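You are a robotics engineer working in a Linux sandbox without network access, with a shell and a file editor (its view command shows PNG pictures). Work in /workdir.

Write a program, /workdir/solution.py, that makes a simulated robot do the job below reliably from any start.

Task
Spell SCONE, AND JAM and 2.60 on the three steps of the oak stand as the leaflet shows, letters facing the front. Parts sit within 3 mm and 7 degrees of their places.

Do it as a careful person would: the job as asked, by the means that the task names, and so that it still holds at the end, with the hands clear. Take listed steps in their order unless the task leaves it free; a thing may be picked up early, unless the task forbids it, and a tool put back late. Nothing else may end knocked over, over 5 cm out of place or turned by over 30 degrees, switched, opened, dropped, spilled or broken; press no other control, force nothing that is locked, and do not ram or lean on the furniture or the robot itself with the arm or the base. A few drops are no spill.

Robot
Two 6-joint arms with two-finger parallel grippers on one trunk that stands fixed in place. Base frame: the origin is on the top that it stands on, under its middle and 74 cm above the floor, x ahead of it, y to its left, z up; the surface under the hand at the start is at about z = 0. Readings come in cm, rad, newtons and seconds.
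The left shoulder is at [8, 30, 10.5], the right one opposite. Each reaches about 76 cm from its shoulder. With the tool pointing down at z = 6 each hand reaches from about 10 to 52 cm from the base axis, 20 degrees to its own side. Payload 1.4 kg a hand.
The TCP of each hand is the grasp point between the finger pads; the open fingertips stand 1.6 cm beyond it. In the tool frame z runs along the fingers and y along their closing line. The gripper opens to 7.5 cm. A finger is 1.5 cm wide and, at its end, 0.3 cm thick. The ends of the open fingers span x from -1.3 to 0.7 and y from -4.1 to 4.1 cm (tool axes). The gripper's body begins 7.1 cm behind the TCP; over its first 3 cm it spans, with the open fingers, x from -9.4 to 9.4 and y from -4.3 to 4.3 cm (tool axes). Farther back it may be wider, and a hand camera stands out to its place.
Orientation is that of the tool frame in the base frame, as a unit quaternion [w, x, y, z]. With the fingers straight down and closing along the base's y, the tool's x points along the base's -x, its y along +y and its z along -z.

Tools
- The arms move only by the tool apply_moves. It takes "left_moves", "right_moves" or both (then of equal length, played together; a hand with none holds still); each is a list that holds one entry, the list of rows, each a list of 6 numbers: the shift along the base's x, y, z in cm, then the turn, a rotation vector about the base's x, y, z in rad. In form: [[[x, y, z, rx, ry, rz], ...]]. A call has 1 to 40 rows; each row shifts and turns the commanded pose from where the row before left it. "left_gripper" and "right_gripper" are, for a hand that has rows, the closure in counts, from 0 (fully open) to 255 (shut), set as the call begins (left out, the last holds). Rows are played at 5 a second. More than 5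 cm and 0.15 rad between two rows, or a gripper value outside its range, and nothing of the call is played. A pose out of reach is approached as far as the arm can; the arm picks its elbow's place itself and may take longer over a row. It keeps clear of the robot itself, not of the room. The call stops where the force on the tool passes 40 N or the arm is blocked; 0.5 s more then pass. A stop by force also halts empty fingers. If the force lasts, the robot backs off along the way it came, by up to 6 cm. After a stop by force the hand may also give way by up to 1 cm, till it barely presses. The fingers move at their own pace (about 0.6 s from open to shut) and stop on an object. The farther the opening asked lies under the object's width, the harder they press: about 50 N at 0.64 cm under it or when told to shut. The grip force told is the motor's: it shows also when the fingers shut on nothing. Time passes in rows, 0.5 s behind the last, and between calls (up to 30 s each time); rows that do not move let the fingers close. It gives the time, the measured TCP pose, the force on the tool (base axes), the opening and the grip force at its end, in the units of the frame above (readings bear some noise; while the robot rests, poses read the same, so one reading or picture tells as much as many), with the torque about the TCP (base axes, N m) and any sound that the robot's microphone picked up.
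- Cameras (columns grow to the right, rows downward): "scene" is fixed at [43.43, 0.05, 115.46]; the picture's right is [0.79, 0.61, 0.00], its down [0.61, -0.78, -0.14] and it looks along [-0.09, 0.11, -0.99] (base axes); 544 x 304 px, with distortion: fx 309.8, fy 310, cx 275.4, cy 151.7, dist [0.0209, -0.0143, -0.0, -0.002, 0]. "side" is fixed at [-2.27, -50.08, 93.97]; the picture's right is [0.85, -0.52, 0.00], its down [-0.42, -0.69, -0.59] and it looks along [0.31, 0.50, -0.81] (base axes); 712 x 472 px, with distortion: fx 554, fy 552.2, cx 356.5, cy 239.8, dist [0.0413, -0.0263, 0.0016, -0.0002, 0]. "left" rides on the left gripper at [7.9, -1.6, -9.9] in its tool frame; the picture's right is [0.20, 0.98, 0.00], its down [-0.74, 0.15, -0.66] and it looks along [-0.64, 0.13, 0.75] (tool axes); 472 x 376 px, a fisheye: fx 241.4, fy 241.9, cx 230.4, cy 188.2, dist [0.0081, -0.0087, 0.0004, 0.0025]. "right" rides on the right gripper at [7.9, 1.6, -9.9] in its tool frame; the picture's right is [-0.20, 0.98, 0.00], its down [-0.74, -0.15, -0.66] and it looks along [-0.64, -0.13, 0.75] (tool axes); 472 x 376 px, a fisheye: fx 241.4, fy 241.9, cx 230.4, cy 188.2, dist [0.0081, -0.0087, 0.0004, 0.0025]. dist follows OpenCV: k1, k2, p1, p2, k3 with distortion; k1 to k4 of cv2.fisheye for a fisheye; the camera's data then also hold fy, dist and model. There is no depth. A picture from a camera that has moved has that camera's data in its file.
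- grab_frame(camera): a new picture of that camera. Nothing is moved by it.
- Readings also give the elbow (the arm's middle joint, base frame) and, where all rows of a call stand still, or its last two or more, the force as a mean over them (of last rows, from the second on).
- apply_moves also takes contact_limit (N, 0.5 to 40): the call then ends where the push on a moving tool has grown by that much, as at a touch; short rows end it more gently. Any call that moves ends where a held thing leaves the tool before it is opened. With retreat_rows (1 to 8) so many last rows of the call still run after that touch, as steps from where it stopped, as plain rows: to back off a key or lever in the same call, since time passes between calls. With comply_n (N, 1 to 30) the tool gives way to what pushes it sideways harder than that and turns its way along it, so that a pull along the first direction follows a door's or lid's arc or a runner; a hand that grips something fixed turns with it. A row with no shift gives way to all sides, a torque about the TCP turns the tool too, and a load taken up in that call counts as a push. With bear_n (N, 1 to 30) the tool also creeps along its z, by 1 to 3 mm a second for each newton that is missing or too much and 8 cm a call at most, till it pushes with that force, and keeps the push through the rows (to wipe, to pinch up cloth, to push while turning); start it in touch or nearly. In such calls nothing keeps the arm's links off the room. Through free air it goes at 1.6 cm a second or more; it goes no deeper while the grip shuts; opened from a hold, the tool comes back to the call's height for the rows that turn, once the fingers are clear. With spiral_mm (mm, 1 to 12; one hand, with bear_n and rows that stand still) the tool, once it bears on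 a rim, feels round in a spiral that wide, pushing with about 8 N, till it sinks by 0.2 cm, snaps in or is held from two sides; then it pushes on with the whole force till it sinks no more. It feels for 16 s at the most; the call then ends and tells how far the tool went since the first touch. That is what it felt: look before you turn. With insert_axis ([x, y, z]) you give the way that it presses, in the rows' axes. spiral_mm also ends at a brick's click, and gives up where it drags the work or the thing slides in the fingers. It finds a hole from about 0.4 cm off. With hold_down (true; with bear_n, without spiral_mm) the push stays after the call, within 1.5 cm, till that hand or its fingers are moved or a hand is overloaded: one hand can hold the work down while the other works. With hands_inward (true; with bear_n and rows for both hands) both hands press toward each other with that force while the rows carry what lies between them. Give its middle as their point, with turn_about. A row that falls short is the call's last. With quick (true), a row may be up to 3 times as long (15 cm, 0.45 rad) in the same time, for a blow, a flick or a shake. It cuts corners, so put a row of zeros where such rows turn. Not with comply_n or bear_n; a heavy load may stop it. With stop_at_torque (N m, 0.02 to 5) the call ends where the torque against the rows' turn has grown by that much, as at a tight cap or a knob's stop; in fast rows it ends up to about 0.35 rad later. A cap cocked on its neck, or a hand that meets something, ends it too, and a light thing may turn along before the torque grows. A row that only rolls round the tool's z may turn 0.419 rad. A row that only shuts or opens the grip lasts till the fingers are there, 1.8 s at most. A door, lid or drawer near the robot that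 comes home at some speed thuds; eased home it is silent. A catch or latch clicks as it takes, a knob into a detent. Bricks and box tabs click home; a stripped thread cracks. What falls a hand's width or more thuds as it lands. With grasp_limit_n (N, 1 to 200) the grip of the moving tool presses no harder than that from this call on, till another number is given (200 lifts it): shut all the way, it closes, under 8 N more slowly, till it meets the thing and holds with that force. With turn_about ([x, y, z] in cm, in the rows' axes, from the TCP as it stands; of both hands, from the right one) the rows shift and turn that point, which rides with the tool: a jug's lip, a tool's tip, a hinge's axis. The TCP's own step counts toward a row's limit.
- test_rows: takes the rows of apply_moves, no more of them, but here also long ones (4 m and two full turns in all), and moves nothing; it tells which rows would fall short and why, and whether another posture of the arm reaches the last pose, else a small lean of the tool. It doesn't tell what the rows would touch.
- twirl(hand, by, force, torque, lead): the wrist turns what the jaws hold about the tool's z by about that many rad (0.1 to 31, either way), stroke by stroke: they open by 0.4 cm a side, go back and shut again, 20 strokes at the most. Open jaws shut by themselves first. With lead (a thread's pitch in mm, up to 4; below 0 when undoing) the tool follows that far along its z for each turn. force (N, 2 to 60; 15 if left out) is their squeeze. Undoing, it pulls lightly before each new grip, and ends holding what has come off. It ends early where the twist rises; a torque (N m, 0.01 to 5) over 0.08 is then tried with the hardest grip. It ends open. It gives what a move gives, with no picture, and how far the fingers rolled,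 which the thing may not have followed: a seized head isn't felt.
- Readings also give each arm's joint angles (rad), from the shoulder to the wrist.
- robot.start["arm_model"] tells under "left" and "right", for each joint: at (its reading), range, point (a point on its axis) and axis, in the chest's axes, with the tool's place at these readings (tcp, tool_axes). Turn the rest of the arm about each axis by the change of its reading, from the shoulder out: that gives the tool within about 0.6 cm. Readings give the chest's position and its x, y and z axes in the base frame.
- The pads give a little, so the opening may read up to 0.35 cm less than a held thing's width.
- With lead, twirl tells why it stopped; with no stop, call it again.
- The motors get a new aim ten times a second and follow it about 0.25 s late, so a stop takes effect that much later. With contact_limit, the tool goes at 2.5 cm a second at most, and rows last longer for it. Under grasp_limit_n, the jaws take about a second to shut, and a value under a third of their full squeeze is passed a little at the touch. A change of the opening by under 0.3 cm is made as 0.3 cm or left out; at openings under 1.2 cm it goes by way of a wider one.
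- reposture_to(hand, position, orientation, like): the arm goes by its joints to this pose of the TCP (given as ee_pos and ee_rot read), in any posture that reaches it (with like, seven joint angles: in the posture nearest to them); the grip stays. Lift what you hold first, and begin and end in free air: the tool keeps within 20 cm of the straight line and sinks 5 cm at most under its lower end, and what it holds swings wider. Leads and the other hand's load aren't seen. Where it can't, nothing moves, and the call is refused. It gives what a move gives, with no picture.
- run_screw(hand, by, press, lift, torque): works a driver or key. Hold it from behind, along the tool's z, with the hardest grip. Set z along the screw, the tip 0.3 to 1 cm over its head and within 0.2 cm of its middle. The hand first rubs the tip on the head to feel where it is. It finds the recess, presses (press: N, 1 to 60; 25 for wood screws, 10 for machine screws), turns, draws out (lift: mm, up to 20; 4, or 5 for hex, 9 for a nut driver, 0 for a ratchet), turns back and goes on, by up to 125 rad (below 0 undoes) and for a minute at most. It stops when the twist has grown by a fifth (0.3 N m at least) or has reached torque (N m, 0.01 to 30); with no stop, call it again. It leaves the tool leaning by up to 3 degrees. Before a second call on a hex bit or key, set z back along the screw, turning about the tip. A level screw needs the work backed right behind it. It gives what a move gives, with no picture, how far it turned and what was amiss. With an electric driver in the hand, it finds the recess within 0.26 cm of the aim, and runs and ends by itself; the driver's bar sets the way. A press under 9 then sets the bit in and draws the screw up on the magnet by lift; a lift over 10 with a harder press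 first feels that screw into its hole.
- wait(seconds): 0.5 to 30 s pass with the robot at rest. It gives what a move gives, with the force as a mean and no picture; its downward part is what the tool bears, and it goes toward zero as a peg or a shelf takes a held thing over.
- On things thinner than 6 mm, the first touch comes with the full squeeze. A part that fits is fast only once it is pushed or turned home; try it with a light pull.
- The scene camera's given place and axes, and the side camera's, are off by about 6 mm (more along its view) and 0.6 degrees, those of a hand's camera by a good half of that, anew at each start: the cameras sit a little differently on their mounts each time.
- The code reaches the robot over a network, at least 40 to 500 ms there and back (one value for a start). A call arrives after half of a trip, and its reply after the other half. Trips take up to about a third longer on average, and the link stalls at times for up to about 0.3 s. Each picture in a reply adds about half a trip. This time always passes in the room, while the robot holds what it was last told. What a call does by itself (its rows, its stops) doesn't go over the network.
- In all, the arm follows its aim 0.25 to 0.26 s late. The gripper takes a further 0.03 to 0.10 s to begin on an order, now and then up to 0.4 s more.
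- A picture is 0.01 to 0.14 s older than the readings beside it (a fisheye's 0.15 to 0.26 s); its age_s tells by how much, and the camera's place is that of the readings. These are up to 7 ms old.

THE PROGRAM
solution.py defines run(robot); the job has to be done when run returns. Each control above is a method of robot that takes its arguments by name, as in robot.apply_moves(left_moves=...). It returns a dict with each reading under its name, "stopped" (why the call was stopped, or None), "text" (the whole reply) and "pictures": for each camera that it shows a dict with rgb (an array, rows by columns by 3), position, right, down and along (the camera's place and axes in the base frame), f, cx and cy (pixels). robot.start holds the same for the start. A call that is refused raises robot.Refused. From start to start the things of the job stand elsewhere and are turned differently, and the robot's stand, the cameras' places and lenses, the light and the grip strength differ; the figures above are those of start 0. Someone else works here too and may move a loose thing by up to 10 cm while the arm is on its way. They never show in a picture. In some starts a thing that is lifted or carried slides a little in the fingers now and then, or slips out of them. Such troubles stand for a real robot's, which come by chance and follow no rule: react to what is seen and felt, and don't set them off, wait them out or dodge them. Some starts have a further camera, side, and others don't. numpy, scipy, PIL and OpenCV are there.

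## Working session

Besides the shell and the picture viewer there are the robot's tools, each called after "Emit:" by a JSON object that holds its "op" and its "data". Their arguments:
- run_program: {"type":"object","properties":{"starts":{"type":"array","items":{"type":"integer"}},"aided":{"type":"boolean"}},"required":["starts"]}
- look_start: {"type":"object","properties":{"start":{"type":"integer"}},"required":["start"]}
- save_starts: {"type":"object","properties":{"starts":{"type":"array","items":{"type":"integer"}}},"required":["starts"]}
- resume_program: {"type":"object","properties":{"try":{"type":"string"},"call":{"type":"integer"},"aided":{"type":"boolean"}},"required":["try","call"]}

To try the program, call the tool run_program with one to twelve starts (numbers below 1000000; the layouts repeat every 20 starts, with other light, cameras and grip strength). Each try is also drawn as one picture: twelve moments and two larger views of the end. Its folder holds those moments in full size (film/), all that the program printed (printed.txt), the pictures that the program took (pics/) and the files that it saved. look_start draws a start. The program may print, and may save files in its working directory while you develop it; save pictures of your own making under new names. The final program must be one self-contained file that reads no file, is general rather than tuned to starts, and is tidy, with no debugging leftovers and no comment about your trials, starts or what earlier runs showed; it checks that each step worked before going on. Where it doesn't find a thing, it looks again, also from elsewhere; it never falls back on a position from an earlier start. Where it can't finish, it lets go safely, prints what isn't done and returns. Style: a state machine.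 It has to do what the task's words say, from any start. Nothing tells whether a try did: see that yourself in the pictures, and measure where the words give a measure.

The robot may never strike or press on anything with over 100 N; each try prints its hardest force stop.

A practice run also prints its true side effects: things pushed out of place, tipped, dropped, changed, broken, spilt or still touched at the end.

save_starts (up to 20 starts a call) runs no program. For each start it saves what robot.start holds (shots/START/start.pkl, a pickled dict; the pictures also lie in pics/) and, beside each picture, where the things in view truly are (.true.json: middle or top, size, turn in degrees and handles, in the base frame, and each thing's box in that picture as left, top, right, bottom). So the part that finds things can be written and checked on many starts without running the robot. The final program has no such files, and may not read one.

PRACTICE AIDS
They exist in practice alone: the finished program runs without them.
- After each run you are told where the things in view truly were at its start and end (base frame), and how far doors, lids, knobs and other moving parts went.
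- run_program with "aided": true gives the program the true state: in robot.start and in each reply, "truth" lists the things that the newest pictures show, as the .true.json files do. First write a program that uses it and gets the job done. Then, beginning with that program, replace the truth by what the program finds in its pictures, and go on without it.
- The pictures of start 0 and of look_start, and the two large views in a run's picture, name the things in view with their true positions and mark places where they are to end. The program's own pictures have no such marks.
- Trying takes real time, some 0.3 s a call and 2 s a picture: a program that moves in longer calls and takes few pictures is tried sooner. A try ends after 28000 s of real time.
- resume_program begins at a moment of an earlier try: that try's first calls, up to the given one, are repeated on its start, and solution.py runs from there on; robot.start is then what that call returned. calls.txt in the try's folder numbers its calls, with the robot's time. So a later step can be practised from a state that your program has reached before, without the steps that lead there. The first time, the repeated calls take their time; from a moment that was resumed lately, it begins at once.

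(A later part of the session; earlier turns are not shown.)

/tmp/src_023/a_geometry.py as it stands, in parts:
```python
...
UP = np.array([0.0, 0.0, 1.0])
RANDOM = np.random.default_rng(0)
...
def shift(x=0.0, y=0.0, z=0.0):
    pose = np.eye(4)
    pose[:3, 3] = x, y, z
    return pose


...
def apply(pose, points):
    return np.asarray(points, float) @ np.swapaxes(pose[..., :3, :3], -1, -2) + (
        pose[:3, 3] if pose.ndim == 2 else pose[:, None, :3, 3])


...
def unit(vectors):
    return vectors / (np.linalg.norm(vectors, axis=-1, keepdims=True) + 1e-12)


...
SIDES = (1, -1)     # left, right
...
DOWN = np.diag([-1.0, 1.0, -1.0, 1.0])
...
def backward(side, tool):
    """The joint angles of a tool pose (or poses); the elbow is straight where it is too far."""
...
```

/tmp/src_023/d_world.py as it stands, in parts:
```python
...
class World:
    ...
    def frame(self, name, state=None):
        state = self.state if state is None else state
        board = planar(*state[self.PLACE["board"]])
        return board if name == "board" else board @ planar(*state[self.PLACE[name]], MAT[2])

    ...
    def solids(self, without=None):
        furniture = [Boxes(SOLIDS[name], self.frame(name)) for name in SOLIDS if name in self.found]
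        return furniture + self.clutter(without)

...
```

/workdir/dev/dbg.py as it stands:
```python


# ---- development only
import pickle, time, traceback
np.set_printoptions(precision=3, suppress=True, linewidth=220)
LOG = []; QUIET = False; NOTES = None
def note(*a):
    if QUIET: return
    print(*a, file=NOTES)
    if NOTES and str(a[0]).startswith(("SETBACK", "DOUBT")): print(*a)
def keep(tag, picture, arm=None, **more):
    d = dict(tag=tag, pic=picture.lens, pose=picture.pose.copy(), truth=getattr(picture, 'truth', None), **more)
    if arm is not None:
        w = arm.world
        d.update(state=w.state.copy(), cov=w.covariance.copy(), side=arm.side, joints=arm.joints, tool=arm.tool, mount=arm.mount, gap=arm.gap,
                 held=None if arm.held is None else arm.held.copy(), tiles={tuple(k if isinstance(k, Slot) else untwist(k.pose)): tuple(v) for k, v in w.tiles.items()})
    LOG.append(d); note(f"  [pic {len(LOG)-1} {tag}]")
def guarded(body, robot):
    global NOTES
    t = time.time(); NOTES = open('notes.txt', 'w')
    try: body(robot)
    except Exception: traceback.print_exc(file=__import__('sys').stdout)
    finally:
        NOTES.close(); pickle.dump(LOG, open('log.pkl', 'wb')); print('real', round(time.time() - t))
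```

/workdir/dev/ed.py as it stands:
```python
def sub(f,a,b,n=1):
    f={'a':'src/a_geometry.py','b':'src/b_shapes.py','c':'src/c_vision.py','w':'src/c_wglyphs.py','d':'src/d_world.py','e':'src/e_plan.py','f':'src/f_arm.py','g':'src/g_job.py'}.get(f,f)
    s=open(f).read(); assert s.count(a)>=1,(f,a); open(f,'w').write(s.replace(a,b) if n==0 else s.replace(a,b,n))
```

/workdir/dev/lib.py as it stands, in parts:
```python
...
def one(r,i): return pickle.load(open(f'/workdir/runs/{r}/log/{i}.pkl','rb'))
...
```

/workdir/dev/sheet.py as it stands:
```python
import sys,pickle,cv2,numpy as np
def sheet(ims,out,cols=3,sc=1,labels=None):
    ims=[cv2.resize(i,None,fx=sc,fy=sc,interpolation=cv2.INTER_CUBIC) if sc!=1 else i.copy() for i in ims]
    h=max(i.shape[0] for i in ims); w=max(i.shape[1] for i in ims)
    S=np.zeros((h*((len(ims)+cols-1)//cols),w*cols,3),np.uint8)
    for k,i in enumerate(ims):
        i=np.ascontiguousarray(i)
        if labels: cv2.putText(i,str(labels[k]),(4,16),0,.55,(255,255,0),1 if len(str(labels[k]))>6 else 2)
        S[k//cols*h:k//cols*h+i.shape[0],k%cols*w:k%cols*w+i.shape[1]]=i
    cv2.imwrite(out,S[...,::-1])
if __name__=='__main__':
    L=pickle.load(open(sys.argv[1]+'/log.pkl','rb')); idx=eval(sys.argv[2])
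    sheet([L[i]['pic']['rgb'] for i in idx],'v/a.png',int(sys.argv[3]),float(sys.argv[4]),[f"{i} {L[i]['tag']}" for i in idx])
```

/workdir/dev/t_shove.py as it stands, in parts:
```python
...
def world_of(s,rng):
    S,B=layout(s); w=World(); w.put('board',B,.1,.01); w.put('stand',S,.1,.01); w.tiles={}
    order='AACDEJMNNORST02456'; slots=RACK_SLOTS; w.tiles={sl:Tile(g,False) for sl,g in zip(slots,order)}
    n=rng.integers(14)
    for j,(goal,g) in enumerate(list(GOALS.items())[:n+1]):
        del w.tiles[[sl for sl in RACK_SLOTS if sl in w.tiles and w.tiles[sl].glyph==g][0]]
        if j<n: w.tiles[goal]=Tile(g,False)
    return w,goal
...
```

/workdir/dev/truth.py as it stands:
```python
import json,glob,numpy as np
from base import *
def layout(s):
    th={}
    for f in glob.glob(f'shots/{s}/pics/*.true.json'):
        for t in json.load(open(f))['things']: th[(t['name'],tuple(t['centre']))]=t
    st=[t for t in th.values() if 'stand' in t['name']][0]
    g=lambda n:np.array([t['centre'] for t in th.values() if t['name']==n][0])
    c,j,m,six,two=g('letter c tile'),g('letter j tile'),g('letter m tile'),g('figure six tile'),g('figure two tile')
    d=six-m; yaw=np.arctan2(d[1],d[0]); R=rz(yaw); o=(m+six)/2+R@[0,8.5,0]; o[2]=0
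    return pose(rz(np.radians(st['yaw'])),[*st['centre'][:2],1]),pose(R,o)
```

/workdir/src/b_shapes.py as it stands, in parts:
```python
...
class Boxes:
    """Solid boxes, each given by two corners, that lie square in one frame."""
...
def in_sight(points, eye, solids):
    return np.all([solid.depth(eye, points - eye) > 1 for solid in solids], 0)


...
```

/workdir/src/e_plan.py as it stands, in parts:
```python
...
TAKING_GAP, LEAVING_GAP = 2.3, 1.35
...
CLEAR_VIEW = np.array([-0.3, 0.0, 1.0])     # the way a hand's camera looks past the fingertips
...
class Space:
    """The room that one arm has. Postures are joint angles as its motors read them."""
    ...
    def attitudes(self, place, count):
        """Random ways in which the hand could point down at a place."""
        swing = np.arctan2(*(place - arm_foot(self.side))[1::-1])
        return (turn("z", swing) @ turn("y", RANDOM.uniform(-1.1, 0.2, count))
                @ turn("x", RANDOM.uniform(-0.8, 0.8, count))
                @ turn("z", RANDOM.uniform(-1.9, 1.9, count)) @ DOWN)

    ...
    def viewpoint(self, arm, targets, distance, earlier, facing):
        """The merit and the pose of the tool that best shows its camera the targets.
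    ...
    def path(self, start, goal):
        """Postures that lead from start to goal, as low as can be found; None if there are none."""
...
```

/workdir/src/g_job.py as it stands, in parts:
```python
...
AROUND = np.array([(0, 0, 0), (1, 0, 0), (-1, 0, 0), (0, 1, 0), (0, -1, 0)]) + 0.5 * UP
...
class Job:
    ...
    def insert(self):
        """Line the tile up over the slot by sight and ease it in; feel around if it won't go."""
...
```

```bash
cd /workdir; cat src/d_world.py; ls runs/024_start511; cat src/*.py dev/dbg.py dev/x_pocket.py | diff - solution.py | head
```

```text
# ---------------------------------------------------------------------------------------- world

Tile = namedtuple("Tile", "glyph turned")       # turned: it faces its owner's back
Stop = namedtuple("Stop", "place turned")
GOOD_SHARE, SURE_SHARE = 0.42, 0.62     # of a thing's edges found in a picture


class World:
    """Where the tiles are, and a Kalman filter over what the pictures tell of all else.

    Its state holds each arm's lasting joint errors, a passing share of them that fades as the arm
    moves on, the board's place on the table and the stand's place on the board.
    """

    LASTING = {1: slice(0, 6), -1: slice(6, 12)}
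    PASSING = {1: slice(12, 18), -1: slice(18, 24)}
    PLACE = {"board": slice(24, 27), "stand": slice(27, 30)}
    PASSING_ERROR = 0.006
    JOLT = spread(*[0.008] * 24, *[0.7, 0.7, 0.015] * 2)    # what a knock or a false match may do

    def __init__(self):
        self.state = np.zeros(30)
        self.covariance = spread(*[0.03] * 12, *[self.PASSING_ERROR] * 12, *[1.0] * 6)
        self.state[self.PLACE["board"]] = 36, 0, -np.pi / 2     # straight ahead, until it is found
        self.last_joints = {1: np.zeros(6), -1: np.zeros(6)}
        self.tiles = {slot: Tile(None, False) for slot in RACK_SLOTS}   # by slot or spot
        self.hazards = []   # boxes in which a tile that has gone astray may be
        self.found = set()

    def put(self, name, pose, distance, angle):
        """Start a thing's place afresh, with so much doubt."""
        part = self.PLACE[name]
        pose = pose if name == "board" else inverse(self.frame("board")) @ pose
        self.found.add(name)
        self.state[part] = *pose[:2, 3], heading(pose)
        self.covariance[part] = self.covariance[:, part] = 0
        self.covariance[part, part] = spread(distance, distance, angle)

    def frame(self, name, state=None):
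        state = self.state if state is None else state
        board = planar(*state[self.PLACE["board"]])
        return board if name == "board" else board @ planar(*state[self.PLACE[name]], MAT[2])

    def joint_error(self, side, state=None):
        state = self.state if state is None else state
        return state[self.LASTING[side]] + state[self.PASSING[side]]

    def seat(self, place, turned=False):
        """The pose of a tile in a slot or at a spot."""
        return self.frame(place.owner) @ place.pose @ turn("z", np.pi * turned)

    def over(self, stop, height, lean=0.0):
        """The pose of a tile whose foot is so high over a slot's mouth, leaning about that."""
        return (self.seat(*stop) @ shift(z=SLOT_DEPTH[stop.place.owner]) @ turn("x", lean)
                @ shift(z=height))

    def clutter(self, without=None):
        """The tiles, the leaflet and the robot's own feet."""
        solids = [Boxes(ROBOT_BODY), Boxes(LEAFLET_BOX, self.frame("board") @ LEAFLET_ON_BOARD)]
        places = [place for place in self.tiles if place != without]
        solids += [Boxes(TILE_BOX, self.seat(place)) for place in places if isinstance(place, Spot)]
        for name in SOLIDS:
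            tiles = [TILE_BOX + place[1:] for place in places
                     if isinstance(place, Slot) and place.owner == name]
            solids += [Boxes(tiles, self.frame(name))] if tiles else []
        return solids

    def solids(self, without=None):
        furniture = [Boxes(SOLIDS[name], self.frame(name)) for name in SOLIDS if name in self.found]
        return furniture + self.clutter(without)

    def obstacles(self, without):
        """What the arms keep clear of: the known things, and the room that unknown ones may take."""
        unknown = [] if "stand" in self.found else [Boxes(STAND_ROOM, self.frame("board"))]
        return self.solids(without) + self.hazards + unknown

    def ground(self):
        """Points all over the table and what stands on it, where a loose tile could be."""
        grid = apply(self.frame("board"), list(itertools.product(range(-54, 55, 3), range(-33, 25, 3), [0])))
        sky = np.array([35.0, 0.0, 1000.0])
        depth = np.min([solid.depth(sky, grid - sky) for solid in self.solids()], 0).clip(max=1)
        points = sky + (grid - sky) * depth[:, None] + 0.6 * UP
        return points[distance_to(self.clutter(), points[None])[0] > 0.7]

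    def wire(self, name):
        tiles = [moved(FINE_TILE_WIRE if isinstance(place, Spot) else TILE_WIRE, place.pose)
                 for place in self.tiles if place.owner == name == "board"]
        return moved(np.vstack([WIRES[name], *tiles]), self.frame(name))

    def note_motion(self, side, joints):
        """Let an arm's passing error fade by the way it has gone since its last picture."""
        keep = np.ones(30)
        keep[self.PASSING[side]] = np.exp(-0.02 - span(joints, self.last_joints[side]) / 25)
        self.state *= keep
        self.covariance *= np.outer(keep, keep)
        self.covariance += np.diag((1 - keep ** 2) * self.PASSING_ERROR ** 2)
        self.last_joints[side] = joints

    def register(self, picture, camera, name, in_the_way):
        """Learn from a thing's edges in a hand's picture; `camera` gives its pose for a state."""
        picture.pose, expected = camera(self.state), self.frame(name)
        wire = picture.visible(self.wire(name), self.solids() + in_the_way)
        if len(wire) < 40:
            return 0.0
        middle = shift(*np.median(wire[:, 0], 0))

        def seeming_twist(state):
            return untwist(inverse(middle) @ picture.pose @ inverse(camera(state))
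                           @ self.frame(name, state) @ inverse(expected) @ middle)

        def search(covariance):
            doubt = jacobian @ covariance @ jacobian.T + spread(*[3e-4] * 3, *[3e-3] * 3)
            blur = picture.focal[0] * np.trace(doubt[3:, 3:]) ** 0.5 / np.linalg.norm(
                middle[:3, 3] - picture.eye)
            repeats = REPEATS[name] @ expected[:3, :3].T if blur > 12 else ()
            return covariance, doubt, picture.match(
                wire, middle, doubt, int(min(4 + blur ** 2 / 3, 180)), np.clip(blur / 2, 5, 12), repeats)

        _, jacobian = slopes(seeming_twist, self.state)
        covariance, doubt, fit = search(self.covariance)
        if fit.share < SURE_SHARE:
            wider = search(self.covariance + self.JOLT)
            if wider[2].beats(fit) and wider[2].share > GOOD_SHARE + 0.1:
                note(f"   JOLT from {fit.share:.2f}", fit.twist)  # dbg
                if np.trace(doubt) < 1.0 and np.linalg.norm(wider[2].twist[3:]) > 2.0:
                    raise Astray(f"the {name} isn't where it was")
                covariance, doubt, fit = wider
        note(f"   {name} n={fit.count} share={fit.share:.2f} doubt={np.trace(doubt) ** 0.5:.1f}", fit.twist)  # dbg
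        if fit.share >= GOOD_SHARE:
            link = covariance @ jacobian.T
            for _ in range(3):
                self.state += link @ np.linalg.solve(doubt, fit.twist - seeming_twist(self.state))
            noise = fit.noise + spread(*[1e-3] * 3, *[0.02] * 3)
            covariance = covariance - link @ np.linalg.solve(doubt + noise, link.T)
            self.covariance = (covariance + covariance.T) / 2
            picture.pose = camera(self.state)
        return fit.share
calls.txt
film
film.png
log
notes.txt
pics
printed.txt
solution.py
```

```bash
cd /workdir; sed -n 125,232p runs/024_start511/notes.txt | grep -v "arrival\|path" | cut -c1-120 | head -60; cat runs/024_start511/printed.txt
```

```text
  [pic 13 glance]
  > 10 rows t=124.6 gap=2.29 F=[0.  0.9 0.3]   [18.994 52.55  22.003]
  > 14 rows t=128.1 gap=2.35 F=[-0.1 -0.1  0. ] {'right_gripper': 176}  [ 39.483 -20.312  14.59 ]
   stand n=200 share=0.79 doubt=0.4 [-0.004  0.015  0.009 -0.439  0.145 -0.391]
   board n=465 share=0.73 doubt=0.1 [-0.003 -0.    -0.002 -0.03  -0.099  0.118]
  [pic 14 glance]
  > 21 rows t=133.7 gap=2.35 F=[ 1.5 -0.6 -0.1] {'right_gripper': 176}  [ 44.997 -26.934  12.881]
   stand n=400 share=0.72 doubt=0.5 [-0.01  -0.001  0.003 -0.118  0.165 -0.374]
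   board n=604 share=0.72 doubt=0.1 [-0.002 -0.001 -0.     0.011 -0.071  0.048]
  [pic 15 glance]
  > 20 rows t=139.1 gap=2.35 F=[ 0.1 -0.3 -0.8] {'right_gripper': 176}  [ 32.787 -30.754  18.813]
   board n=348 share=0.73 doubt=0.5 [-0.006  0.008  0.001 -0.184 -0.195 -0.264]
  [pic 16 glance]
  > 26 rows t=145.7 gap=2.35 F=[-1.   0.  -1.2] {'right_gripper': 176}  [ 42.416 -14.517  20.116]
   stand n=248 share=0.78 doubt=0.5 [-0.001 -0.001  0.002 -0.04   0.197 -0.095]
   board n=414 share=0.74 doubt=0.1 [ 0.    -0.001 -0.002  0.041 -0.067  0.048]
  [pic 17 glance]
  > 27 rows t=152.6 gap=2.35 F=[-0.3  0.   0.4]   [ 19.032 -52.401  22.154]
  > 9 rows t=155.1 gap=2.29 F=[ 0.6  0.2 -0.2] {'left_gripper': 176}  [28.221 46.505 16.697]
   board n=241 share=0.75 doubt=0.5 [ 0.002  0.001 -0.001 -0.115 -0.064  0.024]
  [pic 18 glance]
  > 10 rows t=158.5 gap=2.29 F=[-0.4  1.   0.9] {'left_gripper': 176}  [25.887 22.05  22.824]
   stand n=344 share=0.85 doubt=0.6 [-0.006 -0.003 -0.005  0.165 -0.378  0.231]
   board n=355 share=0.65 doubt=0.1 [ 0.004 -0.002  0.003 -0.098  0.062  0.103]
  [pic 19 glance]
  > 12 rows t=162.5 gap=2.29 F=[-1.2 -1.1 -0.3]   [19.097 52.305 22.073]
  > 26 rows t=168.4 gap=2.35 F=[-0.9  0.3 -0.5] {'right_gripper': 176}  [ 42.953 -18.591  13.863]
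   stand n=195 share=0.76 doubt=0.4 [-0.001 -0.     0.001 -0.046  0.092 -0.101]
   board n=424 share=0.73 doubt=0.1 [-0.004  0.001 -0.004 -0.003 -0.086  0.007]
  [pic 20 glance]
  > 23 rows t=174.4 gap=2.35 F=[-0.3  0.5 -0.4] {'right_gripper': 176}  [29.985 -9.904 21.001]
   stand n=599 share=0.86 doubt=0.5 [ 0.004  0.007  0.006 -0.252  0.138 -0.013]
   board n=630 share=0.73 doubt=0.0 [ 0.001 -0.001  0.001  0.003  0.008  0.002]
  [pic 21 glance]
  > 27 rows t=181.2 gap=2.35 F=[-0.7  0.1 -0.4] {'right_gripper': 176}  [ 39.94  -12.802  23.333]
   stand n=362 share=0.77 doubt=0.6 [ 0.001 -0.002 -0.     0.062  0.137 -0.032]
   board n=587 share=0.76 doubt=0.1 [-0.    -0.002 -0.001  0.03  -0.048  0.043]
  [pic 22 glance]
  > 30 rows t=188.5 gap=2.35 F=[-0.4  0.4 -0.6]   [ 19.104 -52.556  21.899]
  > 25 rows t=194.2 gap=2.29 F=[-0.9  0.5 -1.5] {'left_gripper': 176}  [41.665 26.129 19.781]
   stand n=479 share=0.74 doubt=0.5 [-0.007  0.003 -0.003  0.13  -0.016 -0.164]
   board n=238 share=0.68 doubt=0.1 [-0.    -0.003  0.     0.036  0.09   0.03 ]
  [pic 23 glance]
  > 25 rows t=200.5 gap=2.29 F=[-1.9 -0.7 -0.6] {'left_gripper': 176}  [40.439 31.983 15.03 ]
   board n=529 share=0.74 doubt=0.5 [ 0.001  0.005  0.002 -0.162  0.106 -0.042]
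  [pic 24 glance]
  > 12 rows t=204.3 gap=2.29 F=[ 0.   0.1 -0.4]   [18.983 52.795 22.034]
  > 11 rows t=207.2 gap=2.35 F=[0.6 0.1 0.3] {'right_gripper': 176}  [ 32.94  -39.558  15.946]
   board n=407 share=0.64 doubt=0.4 [ 0.     0.013  0.006 -0.504  0.118 -0.343]
  [pic 25 glance]
  > 11 rows t=210.8 gap=2.35 F=[-1.2  0.5 -0.3]   [ 19.309 -52.441  22.039]
  > 10 rows t=213.5 gap=2.29 F=[-0.1  0.5 -0.4] {'left_gripper': 176}  [36.037 45.684 18.321]
   board n=412 share=0.73 doubt=0.5 [ 0.005 -0.003 -0.    -0.034  0.155  0.054]
  [pic 26 glance]
  > 9 rows t=216.6 gap=2.29 F=[0.7 1.1 0.8] {'left_gripper': 176}  [35.441 22.774 23.432]
   stand n=270 share=0.73 doubt=0.5 [-0.008  0.003 -0.002  0.209 -0.285 -0.069]
   board n=216 share=0.66 doubt=0.1 [ 0.006 -0.004  0.002 -0.048  0.062  0.197]
  [pic 27 glance]
  > 12 rows t=220.4 gap=2.29 F=[ 0.9 -0.6  0.2] {'left_gripper': 176}  [25.901  7.347 14.869]
   stand n=415 share=0.90 doubt=0.5 [-0.006  0.002 -0.001  0.061 -0.309  0.12 ]
['M', '6']
Setback in carry: dropped on purpose
Setback in search: a tile M can't be found
Setback in carry: dropped on purpose
Setback in shove: the hand was stopped: stopped in row 28 (left hand): the force on the tool passed its limit at 47 N (the readings are from after the stop); the commanded pose is now the measured one
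Setback in shove: no hand can get at the tile M
Setback in search: a tile M can't be found
Not done: the M of the middle step isn't in its place.
real 844
```

```bash
cd /workdir; diff runs/024_start511/solution.py solution.py | head -40; grep -n "def examine" -A16 runs/024_start511/solution.py; sed -n 469,512p runs/024_start511/notes.txt | cut -c1-200
```

```text
1847:    def examine(self, place, views):
1848-        """Add views of a place from several sides; note the tile there, and tell its glyph."""
1849-        world = self.world
1850-        note("   examine", place)  # dbg
1851-        world.hazards.append(Boxes([place - (2, 2, 3), place + (2, 2, 3.5)]))
1852-        for _ in range(5):
1853-            if len(views) < 3:
1854-                views += self.view_of(place + AROUND, 18, views)
1855-        middle, slot = find_tile(views, place, world) if len(views) > 1 else (None, None)
1856-        if middle is None:
1857-            return None
1858-        spot = Spot(inverse(world.frame("board")) @ middle @ inverse(TILE_MIDDLE), sure=False)
1859-        world.tiles[spot] = Tile(self.glyph, False)
1860-        return self.identify(spot, views, slot)
1861-
1862-    def identify(self, spot, views, slot=None):
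1863-        """Read a loose tile, looking at both its faces if need be, and note it anew; its glyph."""
   board n=316 share=0.67 doubt=0.1 [-0.003  0.003  0.001 -0.161  0.001 -0.189]
  [pic 54 glance]
   examine [43.793  8.344  1.916]
   path 0
  > 7 rows t=406.6 gap=2.29 F=[-2.4 -0.8 -0.6] {'right_gripper': 176}  [47.554  0.75   9.324]
   arrival 0.23
   stand n=57 share=0.76 doubt=0.5 [ 0.003  0.001 -0.003  0.101 -0.044  0.203]
   board n=212 share=0.72 doubt=0.2 [-0.    -0.002 -0.     0.055 -0.013  0.037]
  [pic 55 glance]
   path 0
  > 4 rows t=408.7 gap=2.29 F=[-1.4 -0.6 -0.5] {'right_gripper': 176}  [47.613  0.744 10.018]
   arrival 0.39
   stand n=61 share=0.76 doubt=0.4 [ 0.     0.001  0.004 -0.203  0.133  0.002]
   board n=178 share=0.82 doubt=0.2 [ 0.001 -0.001 -0.     0.044  0.036  0.057]
  [pic 56 glance]
   options [19.882 19.593]
   find [ 8.843 41.099] None [43.829  9.389  1.4  ] [ 0. -1.  0.]
   readings [(0.19, 'M'), (0.02, 'M'), (0.14, 'M'), (-0.04, 'M')]
FOUND None None [-3.434  7.729  1.4  ] [ 0.  1. -0.]
STATE choose
STATE shove
===== SHOVE 0.5028976927480607 1
   path 0
  > 24 rows t=421.1 gap=2.29 F=[ 0.3 -0.3  0.7]   [ 19.056 -52.197  21.886]
   arrival 0.34
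   path 434
  > 31 rows t=432.1 gap=0.0 F=[0.4 0.9 2.5] {'left_gripper': 255} stopped in row 28 (left hand): the force on the tool passed its limit at 47 N (the readings are from after the stop); the commanded po
setback: the hand was stopped: stopped in row 28 (left hand): the force on the tool passed its limit at 47 N (the readings are from after the stop); the commanded pose is now the measured one
STATE regroup
  > 7 rows t=434.2 gap=0.0 F=[-1.9  0.4 -0.1]   [44.78   9.756 13.199]
   arrival 0.41
STATE choose
STATE shove
===== SHOVE inf None
setback: no hand can get at the tile M
STATE regroup
   eased 0.065
  > 8 rows t=438.9 gap=0.0 F=[-0.9  0.2 -1.1]   [44.909 11.503 16.111]
   arrival 0.16
STATE choose
STATE search
   examine [43.829  9.389  1.4  ]
   path 0
  > 20 rows t=443.8 gap=0.0 F=[-0.2  1.   0.6]   [19.168 52.393 21.685]
```

```bash
cd /workdir; sed -n 294,409p runs/024_start511/notes.txt | grep -v "arrival\|pic " | cut -c1-190
```

```text
===== 6 cost 5.75 side -1 width 0.8 tilt 40 ('board', array([-1.008, 10.578,  2.6  ]), array([-1.,  0.,  0.]), False) ('board', array([35.2, -8.5,  1. ]), array([0., 0., 1.]), True)
STATE gather
   path 0
  > 6 rows t=282.7 gap=1.8 F=[-1.  -1.5 -0.8] {'right_gripper': 193}  [47.912  1.416  8.208]
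   board n=253 share=0.70 doubt=0.6 [ 0.003 -0.004  0.001 -0.159  0.548  0.071]
   tile n=130 96 96 [-0.004  0.006  0.007 -0.059 -0.003  0.078]
  > 6 rows t=285.0 gap=1.8 F=[ 1.   0.8 -0.5]   [47.699  1.762  5.633]
   board n=261 share=0.66 doubt=0.5 [ 0.007 -0.005  0.003 -0.158  0.424  0.191]
   tile n=129 90 90 [-0.003  0.002  0.01   0.03   0.029 -0.095]
  > 6 rows t=287.3 gap=1.8 F=[ 0.7  1.4 -0.1]   [47.774  1.934  4.515]
  > 5 rows t=288.9 gap=1.8 F=[1.1 0.6 0.1]   [47.582  1.995  4.016]
   off [ 0.002  0.002 -0.003 -0.002 -0.076  0.037] [1.1 0.6 0.1]
  > 3 rows t=290.4 gap=0.81 F=[ 0.4 -0.1  0.2] {'right_gripper': 255}  [47.591  1.975  4.004]
   held [-0.     0.004 -0.    -0.06  -0.    -0.002]
  > 9 rows t=292.9 gap=0.78 F=[-1.7 -1.1 -1. ]   [47.459  1.949  8.249]
STATE carry
   lean [0.] [0.]
   path 123
  > 40 rows t=302.9 gap=0.78 F=[-0.2  0.3 -1.1]   [ 26.545 -30.414  10.229]
   board n=572 share=0.73 doubt=0.6 [ 0.002  0.024  0.005 -0.429  0.047 -0.202]
   tile n=67 24 37 44 [ 0.001  0.006  0.003 -0.1    0.048  0.495] [ 0.003  0.047  0.003 -0.18   0.035  0.64 ]
   SLID False
   lean [0.] [0.]
STATE insert
  > 7 rows t=305.5 gap=0.78 F=[-0.6  0.2 -0.2]   [ 26.612 -29.967   7.429]
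   board n=534 share=0.73 doubt=0.2 [ 0.001  0.001  0.004 -0.069  0.107 -0.011]
   tile n=72 43 44 45 [ 0.    -0.001  0.003  0.03   0.036 -0.111] [-0.    -0.013  0.002  0.051  0.04  -0.144]
   MISS [ 0.113 -0.043  0.613] (0, 0)
  > 9 rows t=308.4 gap=0.78 F=[-0.6 -1.3  3.6]   [ 26.605 -29.849   6.812]
   DOWN [ 0.541 -0.051  0.091] [-0.6 -1.3  3.6]
  > 9 rows t=310.9 gap=0.78 F=[-0.4 -0.5 -0.7]   [ 26.623 -29.984   7.312]
   board n=530 share=0.74 doubt=0.1 [-0.    -0.     0.    -0.017 -0.005  0.004]
   tile n=72 43 43 44 [-0.    -0.001  0.002  0.026  0.034 -0.096] [-0.    -0.013  0.002  0.049  0.039 -0.135]
   MISS [ 0.236 -0.017  0.477] (0, 0)
  > 9 rows t=313.8 gap=0.78 F=[-0.5 -3.9  4.6]   [ 26.605 -30.031   6.817]
   DOWN [ 0.262 -0.082  0.064] [-0.5 -3.9  4.6]
  > 9 rows t=316.2 gap=0.78 F=[ 0.4  0.1 -0.3]   [ 26.52  -29.969   7.225]
   board n=515 share=0.71 doubt=0.1 [ 0.     0.     0.    -0.01   0.022  0.002]
   tile n=72 39 40 43 [-0.002 -0.009  0.002  0.026  0.029 -0.057] [-0.001 -0.026  0.002  0.051  0.037 -0.095]
   MISS [0.173 0.102 0.408] (0, 0.15)
  > 9 rows t=319.1 gap=0.78 F=[ 0.2 -2.8  3.4]   [ 26.605 -30.082   6.794]
   DOWN [ 0.205 -0.085  0.041] [ 0.2 -2.8  3.4]
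  > 9 rows t=321.6 gap=0.78 F=[-1.   0.6  0.6]   [ 26.531 -30.033   7.252]
   board n=523 share=0.72 doubt=0.1 [ 0.     0.     0.    -0.001  0.008 -0.005]
   tile n=72 40 43 44 [-0.002 -0.012  0.002  0.041  0.031 -0.098] [-0.001 -0.022  0.002  0.054  0.038 -0.117]
   MISS [0.178 0.072 0.414] (0, -0.15)
  > 9 rows t=324.5 gap=0.78 F=[-0.3 -2.7  4.4]   [ 26.738 -30.074   6.779]
   DOWN [ 0.202 -0.202  0.022] [-0.3 -2.7  4.4]
  > 9 rows t=326.9 gap=0.78 F=[-0.2 -0.2 -0.2]   [ 26.645 -30.027   7.177]
   board n=516 share=0.72 doubt=0.1 [-0.001  0.    -0.004  0.013 -0.144 -0.011]
   tile n=72 43 44 45 [ 0.    -0.001  0.002  0.026  0.034 -0.092] [-0.    -0.011  0.002  0.045  0.038 -0.124]
   MISS [ 0.245 -0.006  0.36 ] (0.2, 0)
  > 9 rows t=329.9 gap=0.78 F=[ 0.3 -1.7  2.6]   [ 26.553 -29.792   6.881]
   DOWN [ 0.537 -0.042  0.136] [ 0.3 -1.7  2.6]
  > 9 rows t=332.3 gap=0.78 F=[ 0.7 -0.5 -0.2]   [ 26.585 -29.891   7.26 ]
   board n=526 share=0.73 doubt=0.1 [ 0.     0.001  0.004 -0.053  0.128  0.002]
   tile n=72 44 47 47 [ 0.    -0.002  0.003  0.044  0.041 -0.161] [ 0.    -0.009  0.002  0.059  0.044 -0.187]
   MISS [ 0.211 -0.003  0.407] (-0.2, 0)
  > 3 rows t=334.0 gap=0.78 F=[-0.5  0.5  0.3]   [ 26.641 -30.442   7.267]
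   board n=530 share=0.73 doubt=0.1 [ 0.     0.002 -0.004 -0.    -0.112 -0.016]
   tile n=72 43 44 45 [ 0.001 -0.001  0.003  0.034  0.039 -0.118] [ 0.    -0.003  0.003  0.037  0.038 -0.119]
   MISS [-0.153 -0.021  0.433] (-0.2, 0)
  > 8 rows t=336.7 gap=0.78 F=[ 0.4 -0.1  0.2]   [ 26.582 -30.387   6.404]
   DOWN [-0.137 -0.088 -0.364] [ 0.4 -0.1  0.2]
  > 5 rows t=338.4 gap=0.78 F=[ 1.2 -0.2  1.5]   [ 26.583 -30.257   5.797]
   SEAT [-0.009 -0.089 -0.971] [ 1.2 -0.2  1.5]
STATE release
  > 4 rows t=339.9 gap=1.39 F=[-0.3 -0.4  0.4] {'right_gripper': 207}  [ 26.553 -30.308   5.787]
  > 10 rows t=342.6 gap=1.39 F=[-0.1 -0.1 -0.8]   [ 26.582 -30.288  10.444]
   board n=605 share=0.75 doubt=0.2 [ 0.     0.002  0.    -0.013  0.03   0.022]
   tile n=52 27 36 [ 0.132  0.02  -0.002 -0.009  0.427 -0.024]
   LOOKING AGAIN
   path 0
  > 13 rows t=346.3 gap=2.29 F=[ 0.6 -0.5 -1. ] {'right_gripper': 176}  [ 27.344 -32.152  13.004]
   board n=376 share=0.70 doubt=0.5 [-0.001  0.011  0.003 -0.277  0.039 -0.143]
   reads 6 None
   tile n=108 58 83 [ 0.01   0.008  0.015 -0.03   0.071  0.531]
   LOOKING AGAIN
   path 0
  > 28 rows t=353.3 gap=2.29 F=[ 0.5  0.6 -0.3] {'right_gripper': 176}  [ 27.667 -28.427  13.689]
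   stand n=106 share=0.68 doubt=0.6 [ 0.    -0.011  0.03   0.95  -0.403 -0.06 ]
   board n=663 share=0.76 doubt=0.2 [-0.002  0.009 -0.005 -0.377 -0.024 -0.088]
   reads 6 None
   tile n=97 62 64 [ 0.008  0.01   0.008  0.011  0.084 -0.138]
STATE choose
```

```bash
cd /workdir; cat dev/lib.py dev/ed.py; cat dev/t_shove.py | head -40; ls runs | tail -20; ls runs/024_start511/log | head -3
```

```text
import sys,pickle,glob,time; sys.path.insert(0,'/workdir/dev')
exec(''.join(open(f).read() for f in sorted(glob.glob('/workdir/src/*.py'))+['/workdir/dev/dbg.py']))
from sheet import sheet
def load(r): return pickle.load(open(glob.glob(f'/workdir/runs/{r}/log.pkl')[0],'rb'))
def restore(d):
    p=Picture(d['pic']); p.pose=d['pose']; w=World(); w.found={"board","stand"}
    if 'state' in d:
        w.state=d['state'].copy(); w.covariance=d['cov'].copy(); w.tiles={(Slot(*k) if len(k)==4 else Spot(twist(k))):Tile(*v) for k,v in d['tiles'].items()}
    return p,w
def hand(d):
    o=[Boxes(hand_boxes(d['gap']),d['tool'],.12)]
    if d.get('held') is not None: o.append(Boxes(TILE_BOX,d['tool']@d['held'],.15))
    return o
def overlay(p,wires,sc=3,crop=None,gamma=.7):
    im=(255*(np.asarray(p.lens['rgb'])/255.)**gamma).astype(np.uint8); im=cv2.resize(im,None,fx=sc,fy=sc,interpolation=cv2.INTER_CUBIC)
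    for w,c in zip(wires,[(255,0,0),(0,255,255),(0,255,0),(255,0,255)]):
        for u,v in p.pixels(w[:,0]): cv2.circle(im,(int((u+.5)*sc*4-2),int((v+.5)*sc*4-2)),3,c,-1,cv2.LINE_AA,2)
    return im if crop is None else im[crop[1]*sc:crop[3]*sc,crop[0]*sc:crop[2]*sc]
def one(r,i): return pickle.load(open(f'/workdir/runs/{r}/log/{i}.pkl','rb'))
def view_of(d):
    p,w=restore(d); return View(p,w,hand(d)+[Boxes(arm_boxes(-d['side'],d['other'])+arm_boxes(d['side'],d['joints'])[:10])] if 'other' in d else hand(d))
def sub(f,a,b,n=1):
    f={'a':'src/a_geometry.py','b':'src/b_shapes.py','c':'src/c_vision.py','w':'src/c_wglyphs.py','d':'src/d_world.py','e':'src/e_plan.py','f':'src/f_arm.py','g':'src/g_job.py'}.get(f,f)
    s=open(f).read(); assert s.count(a)>=1,(f,a); open(f,'w').write(s.replace(a,b) if n==0 else s.replace(a,b,n))
import sys,os; sys.path.insert(0,'dev')
from lib import *
import lib; lib.QUIET=True
from truth import layout
def world_of(s,rng):
    S,B=layout(s); w=World(); w.put('board',B,.1,.01); w.put('stand',S,.1,.01); w.tiles={}
    order='AACDEJMNNORST02456'; slots=RACK_SLOTS; w.tiles={sl:Tile(g,False) for sl,g in zip(slots,order)}
    n=rng.integers(14)
    for j,(goal,g) in enumerate(list(GOALS.items())[:n+1]):
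        del w.tiles[[sl for sl in RACK_SLOTS if sl in w.tiles and w.tiles[sl].glyph==g][0]]
        if j<n: w.tiles[goal]=Tile(g,False)
    return w,goal
def graspable(w,spot): return any(np.isfinite(Space(w,side,without=spot).costs(Stop(spot,False),ALL_GRIPS[0],True)).any() for side in SIDES)
if __name__=='__main__':
  rng=np.random.default_rng(int(sys.argv[1])); n=bad=0; t0=time.time()
  while time.time()-t0<280:
    s=rng.integers(20); w,goal=world_of(s,rng)
    for _ in range(8):
        m=resting(turn('z',rng.uniform(0,6.3))@RESTING[rng.choice([1,3,3])],rng.uniform(-30,30),rng.uniform(-14,14),1.0); spot=Spot(m@inverse(TILE_MIDDLE))
        if distance_to(w.solids(),apply(w.seat(spot)@TILE_MIDDLE,FINE_SKIN[0])[None]).min()<-.01: continue
        n+=1; w.tiles[spot]=Tile('A',False); out=[]
        for k in range(6):
            if graspable(w,spot): out.append('ok'); break
            t=time.time(); merit,side,tools,_=Router(w,goal,Stop(spot,False),[]).best_shove()
            if merit==np.inf: out.append('NO SHOVE'); break
            way=unit((tools[3]-tools[1])[:3,3]*(1,1,0)); out.append(f'{merit:.0f}/{time.time()-t:.0f}s')
            spot.pose=inverse(w.frame('board'))@shift(*3.4*way)@w.seat(spot)
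        del w.tiles[spot]
        if out!=['ok']: bad+=1; print(s,m[:3,3].round(0),'stand',(inverse(w.frame('stand'))@w.frame('board')@m)[:2,3].round(0),out,flush=True)
  print(bad,'of',n)
022_start303
022_start305
022_start306
022_start308
022_start309
022_start311
022_start312
022_start316
023_start402
023_start407
023_start410
023_start411
023_start413
023_start416
024_start503
024_start505
024_start509
024_start511
024_start512
024_start514
0.pkl
1.pkl
10.pkl
```

```bash
cd /workdir; export OMP_NUM_THREADS=1 OPENBLAS_NUM_THREADS=1
cp -r src /tmp/src_024
cat > dev/t_view.py <<'EOF'
import sys; sys.path.insert(0,'dev')
from t_shove import *
class A: pass
rng=np.random.default_rng(0); res=[]; t0=time.time()
d=one('024_start511',8)
for k in range(40):
    s=rng.integers(20); w,goal=world_of(s,rng)
    place=apply(w.frame('stand'),[rng.uniform((-12,9.5,1),(12,12,1))])[0]
    w.hazards.append(Boxes([place - (2, 2, 3), place + (2, 2, 3.5)]))
    eyes=[]; row=[]
    for j in range(3):
        opts=[]
        for side in SIDES:
            a=A(); a.side=side; a.mount=d['mount'].copy()
            if side!=d['side']: M=np.diag([1,-1,1,1.]); a.mount=M@a.mount@np.diag([-1,1,1,1.])
            a.joints=np.array([0,.43,0,1.3,1.4,1.57])[:6]; a.joints=backward(side,shift(35,side*20,20)@DOWN)
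            m,t=Space(w,side,TAKING_GAP).viewpoint(a,place+AROUND,18,eyes,.3*UP); opts.append((m,t,a))
        m,t,a=max(opts,key=lambda o:o[0])
        if t is None: row.append((0,0,0)); continue
        eye=(t@a.mount)[:3,3]; nov=min([1]+[np.linalg.norm(unit(place-eye)-unit(place-e)) for e in eyes]); eyes.append(eye)
        row.append((in_sight(place+AROUND,eye,w.solids()).mean(),np.linalg.norm(eye-place),nov))
    res.append(row)
res=np.array(res); print('seen',res[...,0].mean(0),'blind',(res[...,0]<.5).mean(0),'dist',res[...,1].mean(0),'nov',res[...,2].mean(0),time.time()-t0)
EOF
python3 dev/t_view.py
python3 - <<'EOF'
import sys; sys.path.insert(0,'dev')
from ed import sub
sub('e','''        middle, count = targets.mean(0), 700
        tools = self.attitudes(middle, count)
        rays = unit(tools[:, :3, :3] @ CLEAR_VIEW)
        eyes = middle - rays * distance * RANDOM.uniform(0.9, 1.3, (count, 1))
''','''        middle, count = targets.mean(0), 1200
        tools, stretch = self.attitudes(middle, count), 0.9 + 0.8 * RANDOM.random(count) ** 2
        ahead = unit(tools[:, :3, :3] @ CLEAR_VIEW)
        rays = unit(ahead + tools[:, :3, 1] * RANDOM.uniform(-0.35, 0.35, (count, 1)))
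        eyes = middle - rays * distance * stretch[:, None]
''')
sub('e','''        tools, eyes, rays, solids = tools[free], eyes[free], rays[free], self.world.solids()
        seen = [(in_sight(targets, eye, solids) & (unit(targets - eye) @ ray > 0.8)).mean()
                for eye, ray in zip(eyes, rays)]
''','''        tools, rays, solids = tools[free], rays[free], self.world.solids()
        seen = [(in_sight(targets, eye, solids) & (unit(targets - eye) @ way > 0.8)).mean()
                for eye, way in zip(eyes[free], ahead[free])]
''')
sub('e','''        merit = (1.5 * np.array(seen) + novelty - rays @ facing
''','''        merit = (seen * (1.5 + novelty) - rays @ facing - 0.6 * stretch[free]
''')
EOF
python3 dev/t_view.py
```

```text
seen [0.815 0.825 0.775] blind [0.175 0.175 0.225] dist [19.719 19.234 17.74 ] nov [0.9   0.616 0.414] 9.417712211608887
seen [1. 1. 1.] blind [0. 0. 0.] dist [20.337 21.395 21.353] nov [1.    0.767 0.692] 16.722140312194824
```

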